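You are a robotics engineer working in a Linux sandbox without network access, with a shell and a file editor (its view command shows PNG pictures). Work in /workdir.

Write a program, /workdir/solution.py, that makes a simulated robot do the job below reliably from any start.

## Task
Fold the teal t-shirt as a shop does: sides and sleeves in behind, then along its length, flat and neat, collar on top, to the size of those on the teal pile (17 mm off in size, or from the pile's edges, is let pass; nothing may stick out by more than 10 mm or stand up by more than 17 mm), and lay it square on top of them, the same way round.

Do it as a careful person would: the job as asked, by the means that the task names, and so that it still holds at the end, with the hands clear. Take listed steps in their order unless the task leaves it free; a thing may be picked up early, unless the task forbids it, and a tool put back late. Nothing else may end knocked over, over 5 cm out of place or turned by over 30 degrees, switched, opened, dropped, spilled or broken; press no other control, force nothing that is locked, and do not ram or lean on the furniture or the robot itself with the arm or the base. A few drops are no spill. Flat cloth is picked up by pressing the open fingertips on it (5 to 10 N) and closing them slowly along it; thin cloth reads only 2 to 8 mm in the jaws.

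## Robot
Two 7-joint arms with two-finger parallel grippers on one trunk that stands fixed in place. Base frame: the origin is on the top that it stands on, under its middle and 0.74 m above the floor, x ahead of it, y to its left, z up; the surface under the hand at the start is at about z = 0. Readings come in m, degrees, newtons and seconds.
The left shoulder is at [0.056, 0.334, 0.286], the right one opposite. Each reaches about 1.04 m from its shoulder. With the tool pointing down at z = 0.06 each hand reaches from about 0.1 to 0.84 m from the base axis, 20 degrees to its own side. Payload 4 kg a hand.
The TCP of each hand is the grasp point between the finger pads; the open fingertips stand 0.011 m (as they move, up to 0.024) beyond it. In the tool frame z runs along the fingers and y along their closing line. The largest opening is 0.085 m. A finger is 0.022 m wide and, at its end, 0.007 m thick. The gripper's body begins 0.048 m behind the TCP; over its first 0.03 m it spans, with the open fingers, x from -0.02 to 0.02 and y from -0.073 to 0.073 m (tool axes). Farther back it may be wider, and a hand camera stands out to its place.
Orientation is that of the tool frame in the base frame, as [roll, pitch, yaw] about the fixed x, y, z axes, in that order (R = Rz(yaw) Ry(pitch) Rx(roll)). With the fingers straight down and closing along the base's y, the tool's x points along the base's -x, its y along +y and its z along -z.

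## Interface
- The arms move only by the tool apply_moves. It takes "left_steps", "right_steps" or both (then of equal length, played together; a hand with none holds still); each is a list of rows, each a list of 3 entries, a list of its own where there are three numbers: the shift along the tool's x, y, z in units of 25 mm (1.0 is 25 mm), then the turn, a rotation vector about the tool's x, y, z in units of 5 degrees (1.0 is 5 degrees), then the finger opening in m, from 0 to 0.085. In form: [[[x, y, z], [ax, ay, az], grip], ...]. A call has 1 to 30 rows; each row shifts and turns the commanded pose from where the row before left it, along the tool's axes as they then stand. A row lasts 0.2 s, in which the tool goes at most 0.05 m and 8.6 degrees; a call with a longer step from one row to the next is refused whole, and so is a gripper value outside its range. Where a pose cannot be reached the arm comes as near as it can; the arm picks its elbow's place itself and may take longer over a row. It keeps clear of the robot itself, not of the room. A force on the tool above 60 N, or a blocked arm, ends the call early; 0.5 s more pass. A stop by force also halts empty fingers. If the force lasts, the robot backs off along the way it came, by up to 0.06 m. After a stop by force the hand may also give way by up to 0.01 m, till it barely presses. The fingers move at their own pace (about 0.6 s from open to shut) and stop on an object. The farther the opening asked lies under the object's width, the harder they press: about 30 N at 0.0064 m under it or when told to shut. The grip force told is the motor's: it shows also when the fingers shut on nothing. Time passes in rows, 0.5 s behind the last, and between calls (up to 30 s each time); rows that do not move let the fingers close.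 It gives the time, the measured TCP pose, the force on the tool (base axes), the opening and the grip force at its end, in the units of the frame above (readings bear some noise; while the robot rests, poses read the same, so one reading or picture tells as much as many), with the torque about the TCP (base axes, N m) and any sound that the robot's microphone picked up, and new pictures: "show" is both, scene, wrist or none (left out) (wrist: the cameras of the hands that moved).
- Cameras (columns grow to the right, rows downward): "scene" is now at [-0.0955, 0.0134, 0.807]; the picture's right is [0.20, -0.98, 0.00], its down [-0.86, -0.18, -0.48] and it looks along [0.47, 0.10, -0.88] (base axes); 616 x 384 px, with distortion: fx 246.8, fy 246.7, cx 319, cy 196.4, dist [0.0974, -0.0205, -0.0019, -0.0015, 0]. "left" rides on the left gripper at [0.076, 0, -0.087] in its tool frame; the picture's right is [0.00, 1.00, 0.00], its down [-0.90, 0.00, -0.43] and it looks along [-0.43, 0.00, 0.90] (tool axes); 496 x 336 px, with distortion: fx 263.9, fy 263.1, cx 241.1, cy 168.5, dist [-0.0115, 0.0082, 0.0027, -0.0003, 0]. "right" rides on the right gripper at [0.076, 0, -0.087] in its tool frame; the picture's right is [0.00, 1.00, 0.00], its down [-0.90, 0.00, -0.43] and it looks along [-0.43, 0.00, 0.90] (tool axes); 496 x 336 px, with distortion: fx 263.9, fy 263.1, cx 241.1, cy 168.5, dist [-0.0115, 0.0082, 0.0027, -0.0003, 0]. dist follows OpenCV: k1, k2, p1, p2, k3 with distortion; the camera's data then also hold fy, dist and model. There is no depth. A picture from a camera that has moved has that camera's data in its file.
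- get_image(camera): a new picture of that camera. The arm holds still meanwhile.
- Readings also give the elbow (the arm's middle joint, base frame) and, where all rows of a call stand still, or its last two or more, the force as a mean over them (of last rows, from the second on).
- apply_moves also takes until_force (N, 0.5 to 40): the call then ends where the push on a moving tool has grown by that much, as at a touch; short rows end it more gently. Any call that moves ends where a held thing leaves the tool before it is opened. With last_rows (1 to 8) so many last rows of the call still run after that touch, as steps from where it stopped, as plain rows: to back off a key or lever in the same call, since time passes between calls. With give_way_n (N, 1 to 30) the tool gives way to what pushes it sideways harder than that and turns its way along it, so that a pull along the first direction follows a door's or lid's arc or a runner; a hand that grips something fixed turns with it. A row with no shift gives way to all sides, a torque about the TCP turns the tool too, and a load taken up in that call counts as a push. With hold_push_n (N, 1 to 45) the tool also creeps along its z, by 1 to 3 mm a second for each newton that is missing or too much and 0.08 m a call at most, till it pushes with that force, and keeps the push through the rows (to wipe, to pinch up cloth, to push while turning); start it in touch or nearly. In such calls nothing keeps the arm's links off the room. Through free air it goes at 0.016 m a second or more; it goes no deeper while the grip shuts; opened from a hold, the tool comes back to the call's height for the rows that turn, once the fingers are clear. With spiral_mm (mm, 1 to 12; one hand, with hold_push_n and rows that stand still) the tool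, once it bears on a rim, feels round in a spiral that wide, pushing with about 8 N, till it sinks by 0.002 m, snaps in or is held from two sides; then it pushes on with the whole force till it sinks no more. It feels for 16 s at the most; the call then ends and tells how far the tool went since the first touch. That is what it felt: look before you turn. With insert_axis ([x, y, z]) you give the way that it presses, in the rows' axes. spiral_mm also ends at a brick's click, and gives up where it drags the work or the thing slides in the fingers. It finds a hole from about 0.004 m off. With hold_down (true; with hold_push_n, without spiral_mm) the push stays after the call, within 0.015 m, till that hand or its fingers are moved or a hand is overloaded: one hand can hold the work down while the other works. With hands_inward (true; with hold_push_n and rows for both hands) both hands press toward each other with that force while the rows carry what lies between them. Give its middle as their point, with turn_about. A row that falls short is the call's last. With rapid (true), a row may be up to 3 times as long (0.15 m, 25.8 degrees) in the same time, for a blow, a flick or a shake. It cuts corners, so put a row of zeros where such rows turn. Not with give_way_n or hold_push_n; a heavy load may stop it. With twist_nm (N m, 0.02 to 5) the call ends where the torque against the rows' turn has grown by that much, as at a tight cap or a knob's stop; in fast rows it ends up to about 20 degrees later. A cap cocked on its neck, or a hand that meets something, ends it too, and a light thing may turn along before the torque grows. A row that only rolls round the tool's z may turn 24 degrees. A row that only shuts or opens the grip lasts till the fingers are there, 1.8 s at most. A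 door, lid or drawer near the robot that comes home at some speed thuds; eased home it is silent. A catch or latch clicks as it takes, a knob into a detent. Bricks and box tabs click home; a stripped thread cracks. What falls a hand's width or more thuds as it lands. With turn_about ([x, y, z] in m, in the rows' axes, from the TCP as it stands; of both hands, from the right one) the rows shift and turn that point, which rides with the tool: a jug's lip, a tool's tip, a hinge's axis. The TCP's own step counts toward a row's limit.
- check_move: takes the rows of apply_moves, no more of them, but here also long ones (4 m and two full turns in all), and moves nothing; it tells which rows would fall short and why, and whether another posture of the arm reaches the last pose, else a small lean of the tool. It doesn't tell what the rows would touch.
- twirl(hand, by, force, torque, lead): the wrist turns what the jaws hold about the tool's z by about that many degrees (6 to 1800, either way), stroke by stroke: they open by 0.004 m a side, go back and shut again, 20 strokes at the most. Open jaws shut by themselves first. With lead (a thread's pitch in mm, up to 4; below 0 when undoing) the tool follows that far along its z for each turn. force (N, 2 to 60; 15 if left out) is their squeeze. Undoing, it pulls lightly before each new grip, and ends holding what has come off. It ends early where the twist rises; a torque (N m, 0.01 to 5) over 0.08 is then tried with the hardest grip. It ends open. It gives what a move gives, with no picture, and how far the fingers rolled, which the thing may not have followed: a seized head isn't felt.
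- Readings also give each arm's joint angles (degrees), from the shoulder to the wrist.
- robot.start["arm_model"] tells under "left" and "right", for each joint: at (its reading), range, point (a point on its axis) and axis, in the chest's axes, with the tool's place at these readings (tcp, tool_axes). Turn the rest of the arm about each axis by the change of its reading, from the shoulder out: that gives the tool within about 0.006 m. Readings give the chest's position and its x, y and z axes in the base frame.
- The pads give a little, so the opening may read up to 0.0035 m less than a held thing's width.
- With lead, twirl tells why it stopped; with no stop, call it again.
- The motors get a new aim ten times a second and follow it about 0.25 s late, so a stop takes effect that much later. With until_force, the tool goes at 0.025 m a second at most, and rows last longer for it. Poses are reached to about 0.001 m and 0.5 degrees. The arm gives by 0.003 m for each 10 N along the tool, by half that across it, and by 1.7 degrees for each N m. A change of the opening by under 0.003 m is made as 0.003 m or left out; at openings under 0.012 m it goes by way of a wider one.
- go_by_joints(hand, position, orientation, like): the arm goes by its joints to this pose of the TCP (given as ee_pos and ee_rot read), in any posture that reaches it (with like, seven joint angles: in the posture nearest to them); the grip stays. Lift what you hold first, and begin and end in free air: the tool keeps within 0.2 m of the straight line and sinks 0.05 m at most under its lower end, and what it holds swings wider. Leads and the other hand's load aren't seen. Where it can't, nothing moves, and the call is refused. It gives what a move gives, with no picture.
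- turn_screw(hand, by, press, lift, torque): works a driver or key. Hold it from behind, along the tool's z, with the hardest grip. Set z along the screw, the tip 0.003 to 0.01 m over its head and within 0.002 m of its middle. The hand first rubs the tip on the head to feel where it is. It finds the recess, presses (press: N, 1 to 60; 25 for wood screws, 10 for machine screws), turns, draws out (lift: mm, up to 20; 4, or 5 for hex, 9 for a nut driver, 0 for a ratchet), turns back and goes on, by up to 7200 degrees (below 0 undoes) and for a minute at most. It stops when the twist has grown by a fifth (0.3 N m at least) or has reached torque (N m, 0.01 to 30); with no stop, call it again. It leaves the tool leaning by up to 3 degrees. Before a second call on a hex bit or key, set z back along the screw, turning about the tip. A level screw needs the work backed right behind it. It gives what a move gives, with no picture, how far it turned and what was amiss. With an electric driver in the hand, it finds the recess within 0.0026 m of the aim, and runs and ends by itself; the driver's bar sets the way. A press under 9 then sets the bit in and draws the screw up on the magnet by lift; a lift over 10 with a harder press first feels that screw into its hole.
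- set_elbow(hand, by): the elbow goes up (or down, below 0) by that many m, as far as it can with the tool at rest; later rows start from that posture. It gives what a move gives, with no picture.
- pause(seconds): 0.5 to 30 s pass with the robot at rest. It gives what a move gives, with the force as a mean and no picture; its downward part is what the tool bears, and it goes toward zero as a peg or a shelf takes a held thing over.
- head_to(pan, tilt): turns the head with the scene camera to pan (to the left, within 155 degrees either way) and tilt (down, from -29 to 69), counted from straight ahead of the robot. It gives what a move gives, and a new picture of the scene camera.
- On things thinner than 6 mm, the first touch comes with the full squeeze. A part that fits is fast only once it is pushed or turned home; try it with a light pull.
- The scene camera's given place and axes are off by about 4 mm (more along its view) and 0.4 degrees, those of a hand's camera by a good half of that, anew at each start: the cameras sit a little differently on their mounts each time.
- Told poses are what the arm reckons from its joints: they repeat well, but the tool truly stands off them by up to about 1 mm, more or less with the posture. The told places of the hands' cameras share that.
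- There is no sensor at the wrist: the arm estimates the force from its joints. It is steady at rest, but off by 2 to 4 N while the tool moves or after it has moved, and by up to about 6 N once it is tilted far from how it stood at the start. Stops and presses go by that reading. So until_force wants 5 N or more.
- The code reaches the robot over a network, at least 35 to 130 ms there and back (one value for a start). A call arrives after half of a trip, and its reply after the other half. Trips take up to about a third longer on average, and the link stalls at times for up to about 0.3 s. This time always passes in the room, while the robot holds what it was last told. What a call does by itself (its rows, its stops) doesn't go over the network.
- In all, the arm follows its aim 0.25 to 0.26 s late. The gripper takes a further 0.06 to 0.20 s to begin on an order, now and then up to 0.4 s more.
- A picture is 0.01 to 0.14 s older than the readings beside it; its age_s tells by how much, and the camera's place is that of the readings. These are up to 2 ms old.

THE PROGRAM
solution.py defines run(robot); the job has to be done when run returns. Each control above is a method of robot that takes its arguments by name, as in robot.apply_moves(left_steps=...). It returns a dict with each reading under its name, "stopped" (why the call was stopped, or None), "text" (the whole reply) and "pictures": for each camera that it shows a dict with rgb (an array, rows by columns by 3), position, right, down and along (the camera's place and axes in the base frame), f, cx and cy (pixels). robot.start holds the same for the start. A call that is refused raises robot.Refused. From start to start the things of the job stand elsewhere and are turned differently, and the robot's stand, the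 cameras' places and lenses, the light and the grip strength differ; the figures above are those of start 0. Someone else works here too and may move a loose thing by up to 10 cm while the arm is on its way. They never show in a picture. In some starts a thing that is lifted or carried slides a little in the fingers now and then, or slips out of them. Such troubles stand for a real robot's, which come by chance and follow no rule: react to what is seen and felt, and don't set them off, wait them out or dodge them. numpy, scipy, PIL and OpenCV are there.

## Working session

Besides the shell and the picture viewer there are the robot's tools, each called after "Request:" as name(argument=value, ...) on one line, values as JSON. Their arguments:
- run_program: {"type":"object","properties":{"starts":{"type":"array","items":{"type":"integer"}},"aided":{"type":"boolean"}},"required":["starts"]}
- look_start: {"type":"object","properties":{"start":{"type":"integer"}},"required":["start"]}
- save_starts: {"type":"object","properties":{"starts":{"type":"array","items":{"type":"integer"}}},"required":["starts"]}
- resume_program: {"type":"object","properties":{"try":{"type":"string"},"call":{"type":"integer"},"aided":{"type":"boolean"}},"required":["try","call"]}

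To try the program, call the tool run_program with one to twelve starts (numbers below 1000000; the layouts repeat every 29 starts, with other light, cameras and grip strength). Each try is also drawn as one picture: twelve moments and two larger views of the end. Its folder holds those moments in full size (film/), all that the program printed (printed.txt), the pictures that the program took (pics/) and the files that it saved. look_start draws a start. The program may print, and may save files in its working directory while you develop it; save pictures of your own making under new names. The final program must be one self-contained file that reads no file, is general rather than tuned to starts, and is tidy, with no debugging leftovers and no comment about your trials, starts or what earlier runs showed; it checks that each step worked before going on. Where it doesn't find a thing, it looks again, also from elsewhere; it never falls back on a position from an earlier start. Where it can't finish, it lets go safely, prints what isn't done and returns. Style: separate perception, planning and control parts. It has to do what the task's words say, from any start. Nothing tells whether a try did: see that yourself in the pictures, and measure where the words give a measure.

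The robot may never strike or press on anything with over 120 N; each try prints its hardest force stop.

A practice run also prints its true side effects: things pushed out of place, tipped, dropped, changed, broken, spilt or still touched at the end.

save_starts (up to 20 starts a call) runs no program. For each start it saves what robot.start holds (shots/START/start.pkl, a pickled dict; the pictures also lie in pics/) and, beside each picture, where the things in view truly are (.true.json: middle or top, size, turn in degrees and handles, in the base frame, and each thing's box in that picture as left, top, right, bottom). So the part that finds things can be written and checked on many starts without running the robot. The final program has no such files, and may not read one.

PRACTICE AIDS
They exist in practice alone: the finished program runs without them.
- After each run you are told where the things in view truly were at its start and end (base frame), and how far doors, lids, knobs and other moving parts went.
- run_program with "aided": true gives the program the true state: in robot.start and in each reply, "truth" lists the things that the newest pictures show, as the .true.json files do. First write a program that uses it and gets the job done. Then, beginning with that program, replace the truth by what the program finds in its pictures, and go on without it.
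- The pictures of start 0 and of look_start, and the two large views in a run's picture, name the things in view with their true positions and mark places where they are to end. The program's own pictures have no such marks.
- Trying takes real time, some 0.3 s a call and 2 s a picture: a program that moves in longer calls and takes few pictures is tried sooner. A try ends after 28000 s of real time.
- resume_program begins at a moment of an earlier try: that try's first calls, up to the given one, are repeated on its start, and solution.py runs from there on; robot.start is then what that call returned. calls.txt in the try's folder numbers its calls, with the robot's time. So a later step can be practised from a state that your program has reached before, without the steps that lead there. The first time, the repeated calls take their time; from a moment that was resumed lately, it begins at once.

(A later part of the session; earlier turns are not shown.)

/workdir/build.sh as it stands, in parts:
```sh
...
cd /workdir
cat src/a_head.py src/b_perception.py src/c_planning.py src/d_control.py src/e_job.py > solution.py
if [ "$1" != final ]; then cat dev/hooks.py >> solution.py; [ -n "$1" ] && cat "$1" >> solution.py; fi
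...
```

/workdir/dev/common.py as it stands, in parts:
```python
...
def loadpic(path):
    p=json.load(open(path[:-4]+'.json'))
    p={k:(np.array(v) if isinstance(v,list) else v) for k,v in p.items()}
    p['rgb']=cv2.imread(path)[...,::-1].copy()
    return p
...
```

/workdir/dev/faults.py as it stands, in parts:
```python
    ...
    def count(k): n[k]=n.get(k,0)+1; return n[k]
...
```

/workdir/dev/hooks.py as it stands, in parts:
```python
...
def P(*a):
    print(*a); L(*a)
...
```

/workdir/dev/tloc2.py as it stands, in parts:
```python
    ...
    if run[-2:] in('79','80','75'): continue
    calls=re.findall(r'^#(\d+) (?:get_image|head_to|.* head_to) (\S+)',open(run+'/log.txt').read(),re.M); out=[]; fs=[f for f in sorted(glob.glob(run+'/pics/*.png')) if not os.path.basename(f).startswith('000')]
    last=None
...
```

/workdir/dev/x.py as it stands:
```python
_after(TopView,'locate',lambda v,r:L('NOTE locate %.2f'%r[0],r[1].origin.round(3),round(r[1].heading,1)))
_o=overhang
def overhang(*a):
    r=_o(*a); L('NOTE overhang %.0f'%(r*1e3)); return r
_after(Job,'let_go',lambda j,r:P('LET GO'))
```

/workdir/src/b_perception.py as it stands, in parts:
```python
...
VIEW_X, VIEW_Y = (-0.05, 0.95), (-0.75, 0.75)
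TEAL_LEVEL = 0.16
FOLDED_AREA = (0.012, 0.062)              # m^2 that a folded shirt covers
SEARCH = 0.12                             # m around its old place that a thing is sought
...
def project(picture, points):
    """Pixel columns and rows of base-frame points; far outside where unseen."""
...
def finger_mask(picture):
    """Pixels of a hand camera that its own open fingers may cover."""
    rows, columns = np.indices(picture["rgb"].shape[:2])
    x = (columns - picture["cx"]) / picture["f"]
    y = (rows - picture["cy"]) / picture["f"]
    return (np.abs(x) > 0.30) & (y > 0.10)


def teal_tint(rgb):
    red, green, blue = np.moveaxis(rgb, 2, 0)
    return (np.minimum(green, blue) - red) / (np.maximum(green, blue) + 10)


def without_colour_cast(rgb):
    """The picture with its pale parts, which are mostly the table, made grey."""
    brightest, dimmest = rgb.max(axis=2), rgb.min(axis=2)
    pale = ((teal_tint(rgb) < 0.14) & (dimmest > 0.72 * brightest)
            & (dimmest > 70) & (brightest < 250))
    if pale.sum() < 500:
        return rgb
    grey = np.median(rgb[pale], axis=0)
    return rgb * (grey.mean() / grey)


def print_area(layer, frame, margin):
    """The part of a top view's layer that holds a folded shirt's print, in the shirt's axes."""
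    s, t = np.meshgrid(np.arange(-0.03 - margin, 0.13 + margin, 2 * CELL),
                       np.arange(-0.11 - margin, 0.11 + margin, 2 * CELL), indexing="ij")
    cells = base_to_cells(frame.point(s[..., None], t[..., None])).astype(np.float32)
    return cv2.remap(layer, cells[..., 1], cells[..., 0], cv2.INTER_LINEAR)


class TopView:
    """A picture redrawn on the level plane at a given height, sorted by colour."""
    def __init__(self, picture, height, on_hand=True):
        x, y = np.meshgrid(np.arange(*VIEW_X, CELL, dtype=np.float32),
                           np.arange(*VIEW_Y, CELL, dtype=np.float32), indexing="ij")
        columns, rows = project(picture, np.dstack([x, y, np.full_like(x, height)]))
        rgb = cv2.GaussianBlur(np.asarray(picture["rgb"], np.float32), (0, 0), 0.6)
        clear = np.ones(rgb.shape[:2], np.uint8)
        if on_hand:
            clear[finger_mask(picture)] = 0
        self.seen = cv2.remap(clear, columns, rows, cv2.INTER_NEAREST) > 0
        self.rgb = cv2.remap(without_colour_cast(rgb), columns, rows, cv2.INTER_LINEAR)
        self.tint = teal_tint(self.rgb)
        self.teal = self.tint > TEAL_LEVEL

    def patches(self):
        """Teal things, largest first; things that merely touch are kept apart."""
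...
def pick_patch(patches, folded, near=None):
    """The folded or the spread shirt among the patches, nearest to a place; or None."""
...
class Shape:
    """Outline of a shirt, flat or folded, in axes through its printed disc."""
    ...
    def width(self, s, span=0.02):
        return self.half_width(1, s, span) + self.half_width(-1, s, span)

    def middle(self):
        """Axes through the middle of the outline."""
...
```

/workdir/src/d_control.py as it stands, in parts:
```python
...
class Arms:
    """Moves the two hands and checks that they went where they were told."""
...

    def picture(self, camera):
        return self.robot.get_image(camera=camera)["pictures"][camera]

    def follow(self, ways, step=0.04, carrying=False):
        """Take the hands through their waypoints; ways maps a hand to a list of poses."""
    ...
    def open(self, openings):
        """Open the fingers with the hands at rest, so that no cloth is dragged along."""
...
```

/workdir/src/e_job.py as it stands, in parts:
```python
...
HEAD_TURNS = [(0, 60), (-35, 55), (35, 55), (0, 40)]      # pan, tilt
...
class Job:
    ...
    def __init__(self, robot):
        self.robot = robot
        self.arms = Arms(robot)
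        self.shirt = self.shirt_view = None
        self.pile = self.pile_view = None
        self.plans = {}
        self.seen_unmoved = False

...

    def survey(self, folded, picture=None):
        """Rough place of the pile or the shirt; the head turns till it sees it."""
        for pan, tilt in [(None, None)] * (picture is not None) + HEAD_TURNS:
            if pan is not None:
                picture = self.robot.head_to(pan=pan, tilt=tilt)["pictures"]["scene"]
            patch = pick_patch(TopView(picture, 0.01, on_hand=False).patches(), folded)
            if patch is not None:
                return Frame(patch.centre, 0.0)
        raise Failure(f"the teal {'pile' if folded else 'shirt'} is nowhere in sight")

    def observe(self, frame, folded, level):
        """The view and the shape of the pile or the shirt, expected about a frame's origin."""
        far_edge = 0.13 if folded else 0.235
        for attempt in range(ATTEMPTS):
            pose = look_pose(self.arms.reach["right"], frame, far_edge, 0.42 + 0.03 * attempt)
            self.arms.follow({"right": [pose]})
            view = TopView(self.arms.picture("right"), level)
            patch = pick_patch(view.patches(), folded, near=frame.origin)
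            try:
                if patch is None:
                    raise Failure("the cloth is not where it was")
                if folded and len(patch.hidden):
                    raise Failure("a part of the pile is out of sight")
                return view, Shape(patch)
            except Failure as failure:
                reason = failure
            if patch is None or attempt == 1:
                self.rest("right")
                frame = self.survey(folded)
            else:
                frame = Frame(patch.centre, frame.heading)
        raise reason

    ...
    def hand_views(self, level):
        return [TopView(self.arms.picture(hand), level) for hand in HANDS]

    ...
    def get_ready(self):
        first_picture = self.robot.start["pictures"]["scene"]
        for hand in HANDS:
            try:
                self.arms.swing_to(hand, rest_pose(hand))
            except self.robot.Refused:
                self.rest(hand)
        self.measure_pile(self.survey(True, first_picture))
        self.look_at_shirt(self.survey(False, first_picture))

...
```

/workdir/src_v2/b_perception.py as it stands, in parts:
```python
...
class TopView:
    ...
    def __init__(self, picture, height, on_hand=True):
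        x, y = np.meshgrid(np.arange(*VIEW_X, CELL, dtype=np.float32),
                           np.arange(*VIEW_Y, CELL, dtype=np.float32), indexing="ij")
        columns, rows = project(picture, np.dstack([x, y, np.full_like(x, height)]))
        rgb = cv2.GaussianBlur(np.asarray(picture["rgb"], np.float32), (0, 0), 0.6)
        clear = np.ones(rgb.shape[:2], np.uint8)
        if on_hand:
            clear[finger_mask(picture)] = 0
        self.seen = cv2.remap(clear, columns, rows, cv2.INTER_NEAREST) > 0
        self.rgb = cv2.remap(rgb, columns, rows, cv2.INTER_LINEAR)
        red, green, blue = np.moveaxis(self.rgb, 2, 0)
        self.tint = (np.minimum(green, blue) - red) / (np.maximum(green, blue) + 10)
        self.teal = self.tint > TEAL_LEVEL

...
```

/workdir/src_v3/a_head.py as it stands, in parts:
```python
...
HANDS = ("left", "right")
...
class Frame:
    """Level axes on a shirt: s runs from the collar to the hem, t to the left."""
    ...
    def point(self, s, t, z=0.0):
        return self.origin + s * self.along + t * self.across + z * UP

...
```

Request:
save_starts(starts=[259,260,261,262,263,264,265,266,267,268,269,270,271,272,273,274,275,276,277,278])

```text
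shots/259: start.pkl, pics/000_scene.true.json, pics/000_right.true.json, pics/000_left.true.json
shots/260: start.pkl, pics/000_scene.true.json, pics/000_right.true.json, pics/000_left.true.json
shots/261: start.pkl, pics/000_scene.true.json, pics/000_right.true.json, pics/000_left.true.json
shots/262: start.pkl, pics/000_scene.true.json, pics/000_right.true.json, pics/000_left.true.json
shots/263: start.pkl, pics/000_scene.true.json, pics/000_right.true.json, pics/000_left.true.json
shots/264: start.pkl, pics/000_scene.true.json, pics/000_right.true.json, pics/000_left.true.json
shots/265: start.pkl, pics/000_scene.true.json, pics/000_right.true.json, pics/000_left.true.json
shots/266: start.pkl, pics/000_scene.true.json, pics/000_right.true.json, pics/000_left.true.json
shots/267: start.pkl, pics/000_scene.true.json, pics/000_right.true.json, pics/000_left.true.json
shots/268: start.pkl, pics/000_scene.true.json, pics/000_right.true.json, pics/000_left.true.json
shots/269: start.pkl, pics/000_scene.true.json, pics/000_right.true.json, pics/000_left.true.json
shots/270: start.pkl, pics/000_scene.true.json, pics/000_right.true.json, pics/000_left.true.json
shots/271: start.pkl, pics/000_scene.true.json, pics/000_right.true.json, pics/000_left.true.json
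shots/272: start.pkl, pics/000_scene.true.json, pics/000_right.true.json, pics/000_left.true.json
shots/273: start.pkl, pics/000_scene.true.json, pics/000_right.true.json, pics/000_left.true.json
shots/274: start.pkl, pics/000_scene.true.json, pics/000_right.true.json, pics/000_left.true.json
shots/275: start.pkl, pics/000_scene.true.json, pics/000_right.true.json, pics/000_left.true.json
shots/276: start.pkl, pics/000_scene.true.json, pics/000_right.true.json, pics/000_left.true.json
shots/277: start.pkl, pics/000_scene.true.json, pics/000_right.true.json, pics/000_left.true.json
shots/278: start.pkl, pics/000_scene.true.json, pics/000_right.true.json, pics/000_left.true.json
```

```bash
cd /workdir && cat > dev/casts.py <<'EOF'
import sys; sys.path.insert(0,'/workdir/dev')
from common import *
import glob
exec(''.join(open('/workdir/src/'+f).read() for f in('a_head.py','b_perception.py')))
def sample(p,P,hand):
    c,r=project(p,np.asarray(P,np.float32)); H,W=p['rgb'].shape[:2]
    ok=(c>2)&(c<W-3)&(r>2)&(r<H-3); c=c[ok].round().astype(int); r=r[ok].round().astype(int)
    if hand: k=~finger_mask(p)[r,c]; c=c[k]; r=r[k]
    return cv2.GaussianBlur(p['rgb'].astype(np.float32),(0,0),0.6)[r,c]
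def regions(th):
    sh=[x for x in th if x['name']=='teal t-shirt'][0]; oc=np.array(sh['own_corners']); n=np.array(sh['neck']); d=oc[:2].mean(0)-n
    F=Frame(n,np.degrees(np.arctan2(d[1],d[0])))
    g=lambda ss,ts,z:[F.point(s,t,z) for s in ss for t in ts]
    shirt=g(np.arange(0.03,0.42,0.01),np.r_[np.arange(-0.15,-0.085,0.01),np.arange(0.09,0.155,0.01)],0.003)
    table=g(np.arange(0.25,0.42,0.01),np.r_[np.arange(0.19,0.26,0.01),-np.arange(0.19,0.22,0.01)],0)+g(np.arange(-0.07,-0.03,0.01),np.arange(-0.2,0.2,0.01),0)
    pl=max([x for x in th if x['name'].startswith('folded')],key=lambda x:x['centre'][2]); G=Frame(pl['centre'],pl['yaw']-90)
    pile=[G.point(s,t,0.041) for s in np.arange(-0.08,0.04,0.01) for t in(-0.07,-0.06,0.06,0.07)]
    return shirt,table,pile
if __name__=='__main__':
  R={}
  for d in sorted(glob.glob('/workdir/shots/*'),key=lambda d:int(d.split('/')[-1])):
    th=json.load(open(d+'/pics/000_scene.true.json'))['things']; reg=regions(th)
    for cam in('scene','left','right'):
        p=loadpic(f'{d}/pics/000_{cam}.png'); S=[sample(p,P,cam!='scene') for P in reg]
        if min(len(S[0]),len(S[1]))<20: continue
        m=[np.median(x,0) if len(x)>10 else np.full(3,np.nan) for x in S]
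        gain=m[1].mean()/m[1]
        t=[teal_tint((x*gain)[None])[0] if len(x)>10 else np.array([np.nan]) for x in S]
        R[d.split('/')[-1],cam]=[np.log(m[1][1]/m[1][0]),np.log(m[1][2]/m[1][0]),m[1].mean(),np.median(t[0]),np.percentile(t[0],5),np.percentile(t[1],95),np.median(t[2]),*m[1]]
  pickle.dump(R,open('/workdir/dev/casts.pkl','wb'))
  for cam in('scene','left','right'):
    K=[k for k in R if k[1]==cam]; A=np.array([R[k] for k in K]); print(cam,len(K))
    for i,n in enumerate(['g/r','b/r','bright','shirt med','shirt 5%','table 95%','pile med']):
        o=np.argsort(A[:,i]); o=o[np.isfinite(A[o,i])]
        if len(o): print('  %-10s'%n,np.nanpercentile(A[:,i],[0,5,50,95,100]).round(2),[K[j][0] for j in o[:3]],[K[j][0] for j in o[-3:]])
EOF
python3 dev/casts.py
```

```text
scene 109
  g/r        [-0.07 -0.03  0.01  0.07  0.09] ['221', '21', '272'] ['215', '232', '203']
  b/r        [-0.15 -0.11 -0.01  0.08  0.15] ['272', '263', '259'] ['261', '232', '203']
  bright     [132.44 147.65 177.75 205.92 228.07] ['28', '245', '253'] ['202', '267', '274']
  shirt med  [0.31 0.32 0.34 0.35 0.35] ['274', '218', '278'] ['220', '203', '244']
  shirt 5%   [0.28 0.29 0.31 0.33 0.33] ['253', '274', '14'] ['229', '210', '216']
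  table 95%  [0.   0.   0.01 0.02 0.02] ['207', '277', '262'] ['249', '274', '15']
  pile med   [0.01 0.35 0.37 0.38 0.39] ['212', '241', '270'] ['23', '15', '244']
left 109
  g/r        [-0.09 -0.04  0.02  0.08  0.13] ['262', '257', '275'] ['270', '203', '25']
  b/r        [-0.2  -0.12 -0.01  0.08  0.19] ['262', '257', '209'] ['270', '203', '25']
  bright     [135.9  145.53 169.31 204.06 229.14] ['240', '16', '248'] ['232', '224', '267']
  shirt med  [0.32 0.33 0.34 0.35 0.36] ['276', '211', '274'] ['258', '201', '15']
  shirt 5%   [0.29 0.31 0.32 0.34 0.35] ['274', '271', '211'] ['259', '10', '222']
  table 95%  [-0.    0.    0.01  0.02  0.03] ['208', '14', '9'] ['244', '249', '15']
right 109
  g/r        [-0.19 -0.04  0.01  0.07  0.12] ['107', '16', '213'] ['261', '2', '203']
  b/r        [-0.33 -0.14 -0.02  0.09  0.15] ['107', '213', '16'] ['2', '261', '203']
  bright     [130.27 145.31 178.62 225.7  245.58] ['14', '258', '213'] ['222', '267', '4']
  shirt med  [0.31 0.32 0.34 0.35 0.35] ['218', '276', '266'] ['2', '241', '216']
  shirt 5%   [0.27 0.28 0.31 0.33 0.35] ['266', '274', '12'] ['216', '259', '241']
  table 95%  [0.   0.   0.01 0.02 0.03] ['246', '211', '254'] ['10', '244', '15']
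  pile med   [0.34 0.36 0.38 0.4  0.4 ] ['211', '210', '202'] ['2', '270', '10']
```

```bash
cd /workdir && python3 - <<'EOF'
def sub(f,a,b):
    s=open(f).read(); assert s.count(a)==1,(f,a,s.count(a)); open(f,'w').write(s.replace(a,b))
B,C,D,E='src/b_perception.py','src/c_planning.py','src/d_control.py','src/e_job.py'
s=open(B).read(); i=s.index('def without_colour_cast'); j=s.index('def print_area')
open(B,'w').write(s[:i]+'''def colour_gains(rgb):
    """Gains that make the table grey: it has the least teal of the common bright colours."""
    pixels = cv2.blur(np.asarray(rgb, np.float32), (3, 3)).reshape(-1, 3) + 1
    brightness = pixels.mean(axis=1)
    pixels = pixels[(brightness > 0.5 * np.percentile(brightness, 90))
                    & (pixels.max(axis=1) < 254)]
    bins = np.arange(-0.61, 0.62, 0.02)
    counts = np.histogram2d(*np.log(pixels[:, 1:] / pixels[:, :1]).T, bins=(bins, bins))[0]
    counts = ndimage.gaussian_filter(counts, 1.5)
    peaks = np.argwhere((counts == ndimage.maximum_filter(counts, 9))
                        & (counts >= 0.2 * counts.max()))
    green, blue = bins[peaks[peaks.sum(axis=1).argmin()]] + 0.01
    gains = np.exp([0.0, -green, -blue])
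    return (gains / gains.mean()).astype(np.float32)


class Cameras:
    """Takes pictures, freed of the colour cast that each camera's first picture shows."""

    def __init__(self, robot):
        self.robot = robot
        self.gains = {name: colour_gains(picture["rgb"])
                      for name, picture in robot.start["pictures"].items()}

    def _picture(self, reply, name):
        picture = reply["pictures"][name]
        return {**picture, "rgb": picture["rgb"] * self.gains[name]}

    def from_hand(self, hand, level):
        return TopView(self._picture(self.robot.get_image(camera=hand), hand), level)

    def from_head(self, pan_tilt=None):
        """The view of the scene camera with the head turned so, or as it was at first."""
        reply = self.robot.start
        if pan_tilt is not None:
            reply = self.robot.head_to(pan=pan_tilt[0], tilt=pan_tilt[1])
        return TopView(self._picture(reply, "scene"), 0.01, on_hand=False)


'''+s[j:])
sub(B,'cv2.remap(without_colour_cast(rgb), columns','cv2.remap(rgb, columns')
EOF
cat > dev/tgain.py <<'EOF'
import sys; sys.path.insert(0,'/workdir/dev')
from common import *
import glob
exec(''.join(open('/workdir/src/'+f).read() for f in('a_head.py','b_perception.py')))
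R=pickle.load(open('/workdir/dev/casts.pkl','rb')); rng=np.random.default_rng(0); E=[];E2=[]
for (d,cam),r in R.items():
    rgb=cv2.imread(f'/workdir/shots/{d}/pics/000_{cam}.png')[...,::-1]
    g=colour_gains(rgb); e=np.log(g[1:]/g[0])+r[:2]; E.append(e)
    if abs(e).max()>0.06: print(d,cam,e.round(2),np.round(r[:3],2))
    for k in range(3):
        w=rng.uniform(-0.2,0.2); c=np.exp([w,rng.normal(0,0.04),-w]); c=c/c.mean()
        g=colour_gains(np.clip(rgb*c*rng.uniform(0.6,1.15),0,255))*c; e=np.log(g[1:]/g[0])+r[:2]; E2.append(e)
        if abs(e).max()>0.12: print('  synth',d,cam,e.round(2),round(w,2),np.round(r[:3],2))
print(np.abs(E).max(0),np.std(E,0),np.percentile(np.abs(E2),[50,99],axis=0))
EOF
python3 dev/tgain.py
```

```text
  synth 1 left [0.17 0.48] 0.04 [ 3.0000e-02 -4.0000e-02  1.5112e+02]
10 left [0.17 0.47] [7.0000e-02 7.0000e-02 1.7781e+02]
  synth 10 left [0.18 0.47] 0.1 [7.0000e-02 7.0000e-02 1.7781e+02]
201 left [0.13 0.38] [3.0000e-02 6.0000e-02 2.0178e+02]
  synth 201 left [0.13 0.39] 0.14 [3.0000e-02 6.0000e-02 2.0178e+02]
  synth 201 left [0.15 0.4 ] -0.2 [3.0000e-02 6.0000e-02 2.0178e+02]
210 left [0.15 0.43] [5.0000e-02 5.0000e-02 2.0187e+02]
  synth 210 left [0.15 0.42] -0.09 [5.0000e-02 5.0000e-02 2.0187e+02]
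  synth 210 left [0.16 0.42] -0.15 [5.0000e-02 5.0000e-02 2.0187e+02]
  synth 210 left [0.15 0.41] -0.07 [5.0000e-02 5.0000e-02 2.0187e+02]
230 left [0.14 0.4 ] [ 2.0000e-02 -4.0000e-02  1.8831e+02]
  synth 230 left [0.13 0.39] -0.16 [ 2.0000e-02 -4.0000e-02  1.8831e+02]
  synth 230 left [0.13 0.38] -0.1 [ 2.0000e-02 -4.0000e-02  1.8831e+02]
  synth 230 left [0.13 0.38] -0.15 [ 2.0000e-02 -4.0000e-02  1.8831e+02]
238 left [0.15 0.46] [-1.0000e-02 -4.0000e-02  1.5132e+02]
  synth 238 left [0.15 0.46] -0.07 [-1.0000e-02 -4.0000e-02  1.5132e+02]
  synth 238 left [0.15 0.46] 0.01 [-1.0000e-02 -4.0000e-02  1.5132e+02]
  synth 257 left [0.13 0.46] -0.08 [-7.0000e-02 -2.0000e-01  1.5089e+02]
  synth 259 left [0.17 0.51] 0.05 [4.0000e-02 1.0000e-02 1.6296e+02]
[0.16940224 0.4714685 ] [0.0196772  0.05342106] [[0.00579269 0.0063692 ]
 [0.13422542 0.39177055]]
```

```bash
cd /workdir && python3 - <<'EOF'
import sys; sys.path.insert(0,'/workdir/dev')
from casts import *
O=[]
for d in sorted(glob.glob('/workdir/shots/*'))[::3]:
    reg=regions(json.load(open(d+'/pics/000_scene.true.json'))['things'])
    for cam in('scene','left','right'):
        p=loadpic(f'{d}/pics/000_{cam}.png'); m=[np.median(sample(p,P,cam!='scene'),0) for P in reg[:2]]
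        O.append(np.log(m[0][1:]/m[0][0])-np.log(m[1][1:]/m[1][0]))
print(np.percentile(O,[0,50,100],axis=0))
def sub(f,a,b):
    s=open(f).read(); assert s.count(a)==1,(f,a,s.count(a)); open(f,'w').write(s.replace(a,b))
B='src/b_perception.py'
s=open(B).read(); i=s.index('def colour_gains'); j=s.index('class Cameras')
open(B,'w').write(s[:i]+'''def colour_gains(rgb):
    """Gains that make the table grey: it is the common bright colour with teal beside it."""
    pixels = cv2.blur(np.asarray(rgb, np.float32), (3, 3)).reshape(-1, 3) + 1
    brightness = pixels.mean(axis=1)
    pixels = pixels[brightness > 0.5 * np.percentile(brightness, 90)]
    step = 0.02
    bins = np.arange(-0.61, 1.0, step)
    counts = np.histogram2d(*np.log(pixels[:, 1:] / pixels[:, :1]).T, bins=(bins, bins))[0]
    counts = ndimage.gaussian_filter(counts, 1.5)
    teal_beside = ndimage.shift(ndimage.maximum_filter(counts, 5), -TEAL_RATIO / step, order=1)
    score = counts * (teal_beside + 0.02 * counts.max())
    green, blue = bins[list(np.unravel_index(score.argmax(), score.shape))] + step / 2
    gains = np.exp([0.0, -green, -blue])
    return (gains / gains.mean()).astype(np.float32)


'''+s[j:])
sub(B,'TEAL_LEVEL = 0.16\n','TEAL_RATIO = 0.44                         # log of teal\'s green or blue over its red\nTEAL_LEVEL = 0.16\n')
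EOF
python3 dev/tgain.py
```

```text
[[0.4085106  0.42995346]
 [0.46387222 0.49447584]
 [0.49606052 0.52782333]]
  synth 222 right [0.02 0.17] -0.18 [4.0000e-02 2.0000e-02 2.4313e+02]
[0.02701015 0.03313654] [0.00737229 0.009819  ] [[0.00583716 0.00816248]
 [0.01994963 0.0293997 ]]
```

```bash
cd /workdir && python3 - <<'EOF'
def sub(f,a,b):
    s=open(f).read(); assert s.count(a)==1,(f,a,s.count(a)); open(f,'w').write(s.replace(a,b))
B,C,D,E='src/b_perception.py','src/c_planning.py','src/d_control.py','src/e_job.py'
sub(B,'TEAL_RATIO = 0.44','TEAL_RATIO = 0.47')
sub(D,'''    def picture(self, camera):
        return self.robot.get_image(camera=camera)["pictures"][camera]

''','')
sub(E,'''        self.arms = Arms(robot)
''','''        self.arms = Arms(robot)
        self.cameras = Cameras(robot)
''')
sub(E,'''    def survey(self, folded, picture=None):
        """Rough place of the pile or the shirt; the head turns till it sees it."""
        for pan, tilt in [(None, None)] * (picture is not None) + HEAD_TURNS:
            if pan is not None:
                picture = self.robot.head_to(pan=pan, tilt=tilt)["pictures"]["scene"]
            patch = pick_patch(TopView(picture, 0.01, on_hand=False).patches(), folded)
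''','''    def survey(self, folded, first_look=False):
        """Rough place of the pile or the shirt; the head turns till it sees it."""
        for pan_tilt in [None] * first_look + HEAD_TURNS:
            patch = pick_patch(self.cameras.from_head(pan_tilt).patches(), folded)
''')
sub(E,'view = TopView(self.arms.picture("right"), level)','view = self.cameras.from_hand("right", level)')
sub(E,'[TopView(self.arms.picture(hand), level) for hand in HANDS]','[self.cameras.from_hand(hand, level) for hand in HANDS]')
sub(E,'''        first_picture = self.robot.start["pictures"]["scene"]
''','')
sub(E,'self.survey(True, first_picture)','self.survey(folded=True, first_look=True)')
sub(E,'self.survey(False, first_picture)','self.survey(folded=False, first_look=True)')
EOF
python3 dev/tgain.py; python3 - <<'EOF'
import sys; sys.path.insert(0,'/workdir/dev')
from common import *
import glob
exec(''.join(open('/workdir/src/'+f).read() for f in('a_head.py','b_perception.py')))
for run in sorted(glob.glob('/workdir/runs/03[356]_*')):
    o=[]
    for cam in('left','right'):
        G=[]
        for f in sorted(glob.glob(f'{run}/pics/*_{cam}.png')):
            g=colour_gains(cv2.imread(f)[...,::-1]); G.append(np.log(g[1:]/g[0]))
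        G=np.array(G); o.append('%s %s dev %s'%(cam,G[0].round(2),np.abs(G-G[0]).max(0).round(2)))
    print(run[-12:],*o)
EOF
```

```text
  synth 222 right [0.02 0.17] -0.18 [4.0000e-02 2.0000e-02 2.4313e+02]
[0.02701015 0.02592543] [0.00736346 0.00878755] [[0.00571217 0.00626963]
 [0.01932934 0.02291536]]
033_start114 left [-0.04 -0.06] dev [0.02 0.04] right [-0.14 -0.22] dev [0.02 0.02]
033_start115 left [-0.02  0.  ] dev [0.02 0.02] right [-0.02  0.  ] dev [0.02 0.02]
/033_start87 left [0.04 0.1 ] dev [0.02 0.02] right [0.   0.06] dev [0.02 0.  ]
/033_start91 left [-0.06 -0.06] dev [0.   0.02] right [-0.06 -0.06] dev [0.02 0.02]
/033_start94 left [0.02 0.06] dev [0.   0.04] right [-0.02 -0.02] dev [0.   0.02]
/033_start96 left [-0.04 -0.04] dev [0. 0.] right [0.   0.04] dev [0.02 0.02]
/033_start97 left [-0.02  0.  ] dev [0.02 0.02] right [-0.06 -0.06] dev [0.   0.02]
/033_start99 left [0.   0.04] dev [0.02 0.02] right [0.   0.06] dev [0.02 0.02]
035_start100 left [0.   0.06] dev [0.02 0.02] right [0.   0.04] dev [0.02 0.02]
035_start101 left [0.02 0.08] dev [0.   0.02] right [0.   0.04] dev [0.02 0.02]
035_start114 left [-0.04 -0.06] dev [0.02 0.04] right [-0.14 -0.22] dev [0.02 0.02]
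035_start115 left [-0.02  0.  ] dev [0.02 0.02] right [-0.02  0.  ] dev [0.02 0.02]
/035_start87 left [0.04 0.1 ] dev [0.02 0.02] right [0.   0.06] dev [0.02 0.  ]
/035_start88 left [0.   0.06] dev [0.   0.02] right [-0.02  0.04] dev [0.02 0.02]
/035_start89 left [0.   0.08] dev [0.02 0.02] right [0.   0.08] dev [0.   0.02]
/035_start91 left [-0.06 -0.06] dev [0.   0.02] right [-0.06 -0.06] dev [0.02 0.02]
/035_start92 left [-0.02  0.  ] dev [0. 0.] right [-0.02  0.  ] dev [0.02 0.02]
/035_start93 left [-0.02 -0.02] dev [0.02 0.02] right [-0.02 -0.02] dev [0.   0.02]
/035_start96 left [-0.04 -0.04] dev [0.02 0.  ] right [0.   0.04] dev [0.02 0.02]
/035_start99 left [0.   0.04] dev [0.02 0.02] right [0.   0.06] dev [0.02 0.02]
036_start100 left [0.   0.06] dev [0.02 0.02] right [0.   0.04] dev [0.02 0.02]
036_start102 left [-0.02 -0.02] dev [0.02 0.04] right [-0.02 -0.04] dev [0.   0.02]
036_start103 left [0.   0.08] dev [0.   0.02] right [-0.02  0.04] dev [0.   0.02]
036_start104 left [0.   0.06] dev [0.   0.04] right [-0.04 -0.04] dev [0.   0.02]
036_start105 left [-0.02 -0.02] dev [0.02 0.02] right [0.02 0.04] dev [0.   0.02]
036_start106 left [0.   0.06] dev [0.02 0.02] right [0.02 0.08] dev [0.02 0.  ]
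036_start107 left [-0.04 -0.06] dev [0. 0.] right [0.2  0.32] dev [0.02 0.  ]
036_start108 left [0.   0.04] dev [0.   0.02] right [0.   0.02] dev [0.   0.02]
/036_start87 left [0.04 0.1 ] dev [0.02 0.02] right [0.   0.06] dev [0.02 0.  ]
/036_start89 left [0.   0.08] dev [0.02 0.02] right [0.   0.08] dev [0.   0.02]
/036_start91 left [-0.06 -0.06] dev [0.   0.02] right [-0.06 -0.06] dev [0.02 0.02]
/036_start93 left [-0.02 -0.02] dev [0.02 0.02] right [-0.02 -0.02] dev [0.02 0.02]
```

```bash
cd /workdir && cat > dev/tstart.py <<'EOF'
import sys; sys.path.insert(0,'/workdir/dev')
from casts import *
from multiprocessing import Pool
def one(d):
    th=json.load(open(d+'/pics/000_scene.true.json'))['things']; sh=[x for x in th if x['name']=='teal t-shirt'][0]
    pl=max([x for x in th if x['name'].startswith('folded')],key=lambda x:x['centre'][2]); out=[]
    p=loadpic(d+'/pics/000_scene.png'); p['rgb']=p['rgb']*colour_gains(p['rgb']); ps=TopView(p,0.01,False).patches()
    for f,t in((True,pl),(False,sh)):
        a=pick_patch(ps,f); e=np.nan if a is None else np.linalg.norm(a.centre-t['centre'][:2])
        if not e<0.05: out.append('survey %s %.3f %s'%(f,e,[round(x.area,3) for x in ps]))
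    p=loadpic(d+'/pics/000_right.png'); raw=p['rgb'].astype(np.float32); p['rgb']=p['rgb']*colour_gains(p['rgb']); ps=TopView(p,0.004).patches()
    a=pick_patch(ps,False); d0=np.array(sh['own_corners'][:2]).mean(0)-sh['neck']; hd=np.degrees(np.arctan2(d0[1],d0[0]))
    if a is None or a.disc is None or a.lettering is None: out.append('print missing %s'%(None if a is None else (a.disc,a.lettering),))
    else:
        w=a.lettering-a.disc; e=np.degrees(np.arctan2(w[1],w[0]))-hd
        if abs(e)>9: out.append('print dir %.0f'%e)
    g=raw.mean(2); n=np.median(np.abs(g-cv2.medianBlur(g,3)))
    gx=np.hypot(cv2.Sobel(g,-1,1,0),cv2.Sobel(g,-1,0,1))/8; gb=cv2.GaussianBlur(g,(0,0),2); gy=np.hypot(cv2.Sobel(gb,-1,1,0),cv2.Sobel(gb,-1,0,1))/8
    return d.split('/')[-1],out,float(np.std((raw-cv2.GaussianBlur(raw,(0,0),1.5))[gy<0.5])),np.percentile(gx,99.5)/np.percentile(gy,99.5)
with Pool(4) as P: R=P.map(one,sorted(glob.glob('/workdir/shots/*')))
for r in R:
    if r[1]: print(r[:2])
for i in(2,3):
    S=sorted(R,key=lambda r:r[i]); print([(r[0],round(r[i],2)) for r in S[:3]+[S[len(S)//2]]+S[-3:]])
EOF
nproc; timeout 560 python3 dev/tstart.py
```

```text
2
('0', ['print missing (None, None)'])
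('1', ['print missing (None, None)'])
('10', ['print missing (None, None)'])
('11', ['print missing (None, None)'])
('12', ['print missing (None, None)'])
('13', ['print missing (None, None)'])
('15', ['print missing (None, None)'])
('16', ['print missing (None, None)'])
('17', ['print missing (None, None)'])
('18', ['print missing (None, None)'])
('19', ['print missing None'])
('2', ['print missing (None, None)'])
('20', ['print missing (None, None)'])
('200', ['print missing (None, None)'])
('201', ['print missing (None, None)'])
('203', ['print missing (None, None)'])
('204', ['print missing (None, None)'])
('205', ['print missing (None, None)'])
('206', ['print missing (None, None)'])
('207', ['print missing (None, None)'])
('209', ['print missing (None, None)'])
('21', ['print missing None'])
('210', ['print missing (None, None)'])
('212', ['survey True nan [np.float64(0.158)]', 'print missing (None, None)'])
('214', ['print missing (None, None)'])
('215', ['print missing (None, None)'])
('216', ['print missing (None, None)'])
('218', ['print missing (None, None)'])
('219', ['print missing (None, None)'])
('22', ['print missing (None, None)'])
('220', ['print missing (None, None)'])
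('221', ['print missing (None, None)'])
('222', ['print missing (None, None)'])
('223', ['print missing (None, None)'])
('224', ['print missing (None, None)'])
('225', ['print missing (None, None)'])
('226', ['print missing (None, None)'])
('227', ['print missing (None, None)'])
('228', ['print missing (None, None)'])
('229', ['print missing (None, None)'])
('23', ['print missing (None, None)'])
('230', ['print missing (None, None)'])
('231', ['print missing (None, None)'])
('232', ['print missing (None, None)'])
('233', ['print missing (None, None)'])
('234', ['print missing (None, None)'])
('235', ['print missing (None, None)'])
('236', ['print missing (None, None)'])
('237', ['print missing (None, None)'])
('238', ['print missing (None, None)'])
('239', ['print missing (None, None)'])
('24', ['print missing (None, None)'])
('240', ['print missing (None, None)'])
('241', ['print missing None'])
('242', ['print missing (None, None)'])
('243', ['print missing (None, None)'])
('244', ['print missing (None, None)'])
('245', ['print missing (None, None)'])
('247', ['print missing (None, None)'])
('248', ['print missing (None, None)'])
('249', ['print missing (None, None)'])
('250', ['print missing (None, None)'])
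('251', ['print missing (None, None)'])
('253', ['print missing (None, None)'])
('254', ['print missing (None, None)'])
('255', ['print missing (None, None)'])
('256', ['print missing (None, None)'])
('257', ['print missing (None, None)'])
('258', ['print missing (None, None)'])
('259', ['print missing None'])
('26', ['print missing (None, None)'])
('260', ['print missing (None, None)'])
('261', ['print missing (None, None)'])
('263', ['print missing (None, None)'])
('264', ['print missing (None, None)'])
('265', ['print missing (None, None)'])
('266', ['print missing (None, None)'])
('267', ['print missing None'])
('268', ['print missing (None, None)'])
('269', ['print missing (None, None)'])
('27', ['print missing (None, None)'])
('270', ['print missing (None, None)'])
('271', ['print missing (None, None)'])
('272', ['print missing (None, None)'])
('273', ['print missing (None, None)'])
('274', ['print missing (None, None)'])
('276', ['print missing (None, None)'])
('277', ['print missing None'])
('278', ['print missing (None, None)'])
('28', ['print missing (None, None)'])
('3', ['print missing (None, None)'])
('4', ['print missing (None, None)'])
('5', ['print missing (None, None)'])
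('6', ['print missing (None, None)'])
('7', ['print missing (None, None)'])
('8', ['print missing (None, None)'])
[('244', 1.22), ('255', 1.23), ('237', 1.25), ('1', 1.96), ('235', 2.95), ('0', 3.07), ('267', 3.42)]
[('240', np.float32(1.7)), ('206', np.float32(1.72)), ('25', np.float32(1.75)), ('3', np.float32(2.17)), ('256', np.float32(2.48)), ('219', np.float32(2.54)), ('267', np.float32(2.55))]
```

```bash
cd /workdir && ./build.sh dev/x.py && cat > dev/tdeg.py <<'EOF'
import sys; sys.path.insert(0,'/workdir/dev')
from common import *
import glob,re
exec(''.join(open('/workdir/src/'+f).read() for f in('a_head.py','b_perception.py')))
rng=np.random.default_rng(1)
def deg(rgb,k):
    x=rgb.astype(np.float32)
    if k=='blur': x=cv2.GaussianBlur(x,(0,0),1.5)
    if k=='noise': x=x+rng.normal(0,9,x.shape)
    if k=='dark': x=x*0.45+rng.normal(0,4,x.shape)
    if k=='bright': x=x*1.45
    if k=='red': x=x*np.array([1.25,0.98,0.8])
    if k=='blue': x=x*np.array([0.8,1.03,1.2])
    return np.clip(x,0,255).astype(np.uint8)
for run in ['036_start100','035_start114','036_start104']:
    run='/workdir/runs/'+run
    calls=re.findall(r'^#(\d+) (?:get_image|head_to|.* head_to) (\S+)',open(run+'/log.txt').read(),re.M); fs=[f for f in sorted(glob.glob(run+'/pics/*.png')) if not os.path.basename(f).startswith('000')]
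    r0=cv2.imread(run+'/pics/000_right.png')[...,::-1]
    items=[(c,f) for (k,c),f in zip(calls,fs) if 'observe' in c][1:7]
    for c,f in items:
        p=loadpic(f); folded='shirt' not in c; o=[]; ref=None
        for k in('none','blur','noise','dark','bright','red','blue'):
            try:
                V=TopView(dict(p,rgb=deg(p['rgb'],k)*colour_gains(deg(r0,k))),0.004 if not folded else 0.03 if 'pile/look_at_pile' in c else 0.054)
                sh=Shape(pick_patch(V.patches(),folded)); m=sh.middle()
                v=np.array([*(m.origin[:2]*1e3),m.heading,sh.length*1e3,sh.width(sh.end-0.07)*1e3])
                if ref is None: ref=v
                else: o.append(k+' '+','.join('%.0f'%x for x in v-ref).replace('-0','0'))
            except Exception as e: o.append(k+' FAIL '+str(e)[:30])
        print(run[-3:],c.split('/')[-3][8:],' | '.join(o))
EOF
timeout 570 python3 dev/tdeg.py
```

```text
1042 solution.py
100 pile none FAIL the print on the shirt's front | blur FAIL the print on the shirt's front | noise FAIL the print on the shirt's front | dark FAIL the print on the shirt's front | bright FAIL the print on the shirt's front | red FAIL the print on the shirt's front | blue FAIL the print on the shirt's front
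100 shirt blur 1,0,0,-1,0 | noise 0,0,0,0,0 | dark 0,0,0,-1,-1 | bright 0,0,0,-1,0 | red 0,0,0,0,0 | blue 0,0,0,0,0
100 shirt blur 1,0,0,-1,0 | noise 0,0,0,0,0 | dark 0,0,0,0,-1 | bright 0,0,0,0,0 | red 0,0,0,0,0 | blue 0,0,0,0,0
100 shirt blur 1,0,0,-1,0 | noise 0,0,0,0,0 | dark 1,0,0,-2,0 | bright 1,0,0,-2,0 | red 0,0,0,0,0 | blue 0,0,0,0,0
100 pile blur 0,0,0,0,1 | noise 0,0,0,0,0 | dark 0,0,0,0,1 | bright 0,0,0,-1,0 | red 0,0,0,0,0 | blue 0,0,0,0,0
100 stack blur 0,0,0,-1,1 | noise 0,1,0,-1,1 | dark 1,0,0,-1,-1 | bright 0,0,0,-1,0 | red 0,0,0,-1,0 | blue 0,0,0,0,0
114 pile none FAIL the print on the shirt's front | blur FAIL the print on the shirt's front | noise FAIL the print on the shirt's front | dark FAIL the print on the shirt's front | red FAIL the print on the shirt's front | blue FAIL the print on the shirt's front
114 shirt blur 1,0,0,-1,0 | noise 1,0,0,-2,0 | dark 0,0,0,0,1 | bright -16,0,0,35,4 | red 0,0,0,0,0 | blue 0,0,0,-1,0
114 shirt blur 0,0,0,0,0 | noise 1,0,0,-1,1 | dark 1,0,0,-1,0 | bright -15,1,0,34,3 | red 0,0,0,1,1 | blue 0,0,0,0,0
114 shirt blur 1,0,0,-1,0 | noise 0,0,0,1,1 | dark 0,0,0,0,1 | bright -20,-1,1,42,4 | red -1,0,0,1,1 | blue 0,0,0,0,0
114 pile blur 0,0,0,0,0 | noise 0,0,0,0,0 | dark 0,0,0,0,0 | bright -1,0,-1,5,4 | red 0,0,0,0,0 | blue 0,0,0,0,0
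114 stack blur 0,-1,0,0,0 | noise 0,0,0,0,0 | dark 0,0,0,0,1 | bright -1,-2,-1,5,4 | red 0,0,0,1,0 | blue 0,0,0,0,0
104 pile blur 0,0,0,0,0 | noise 0,0,0,0,0 | dark 0,0,0,0,0 | bright 0,0,0,1,0 | red 0,0,0,0,0 | blue 0,0,0,0,0
104 shirt blur 1,0,0,-1,0 | noise 0,0,0,0,0 | dark 1,0,0,-1,0 | bright 1,0,0,-1,0 | red 0,0,0,0,0 | blue 0,0,0,0,0
104 shirt blur 1,0,0,-1,0 | noise 0,0,0,0,-1 | dark 0,0,0,0,-1 | bright 0,0,0,1,1 | red 0,0,0,0,0 | blue 0,0,0,0,0
104 shirt blur 1,0,0,-1,0 | noise 0,0,0,1,0 | dark 0,0,0,-1,-1 | bright 0,0,0,1,0 | red 0,0,0,0,0 | blue 0,0,0,0,0
104 pile none FAIL an end of the shirt is out of  | blur FAIL an end of the shirt is out of  | noise FAIL an end of the shirt is out of  | dark FAIL an end of the shirt is out of  | red FAIL an end of the shirt is out of  | blue FAIL an end of the shirt is out of 
104 stack blur 0,0,0,-1,0 | noise 0,0,0,-1,1 | dark 0,0,0,-1,0 | bright 0,0,0,0,1 | red 0,0,0,-1,0 | blue 0,0,0,-1,0
```

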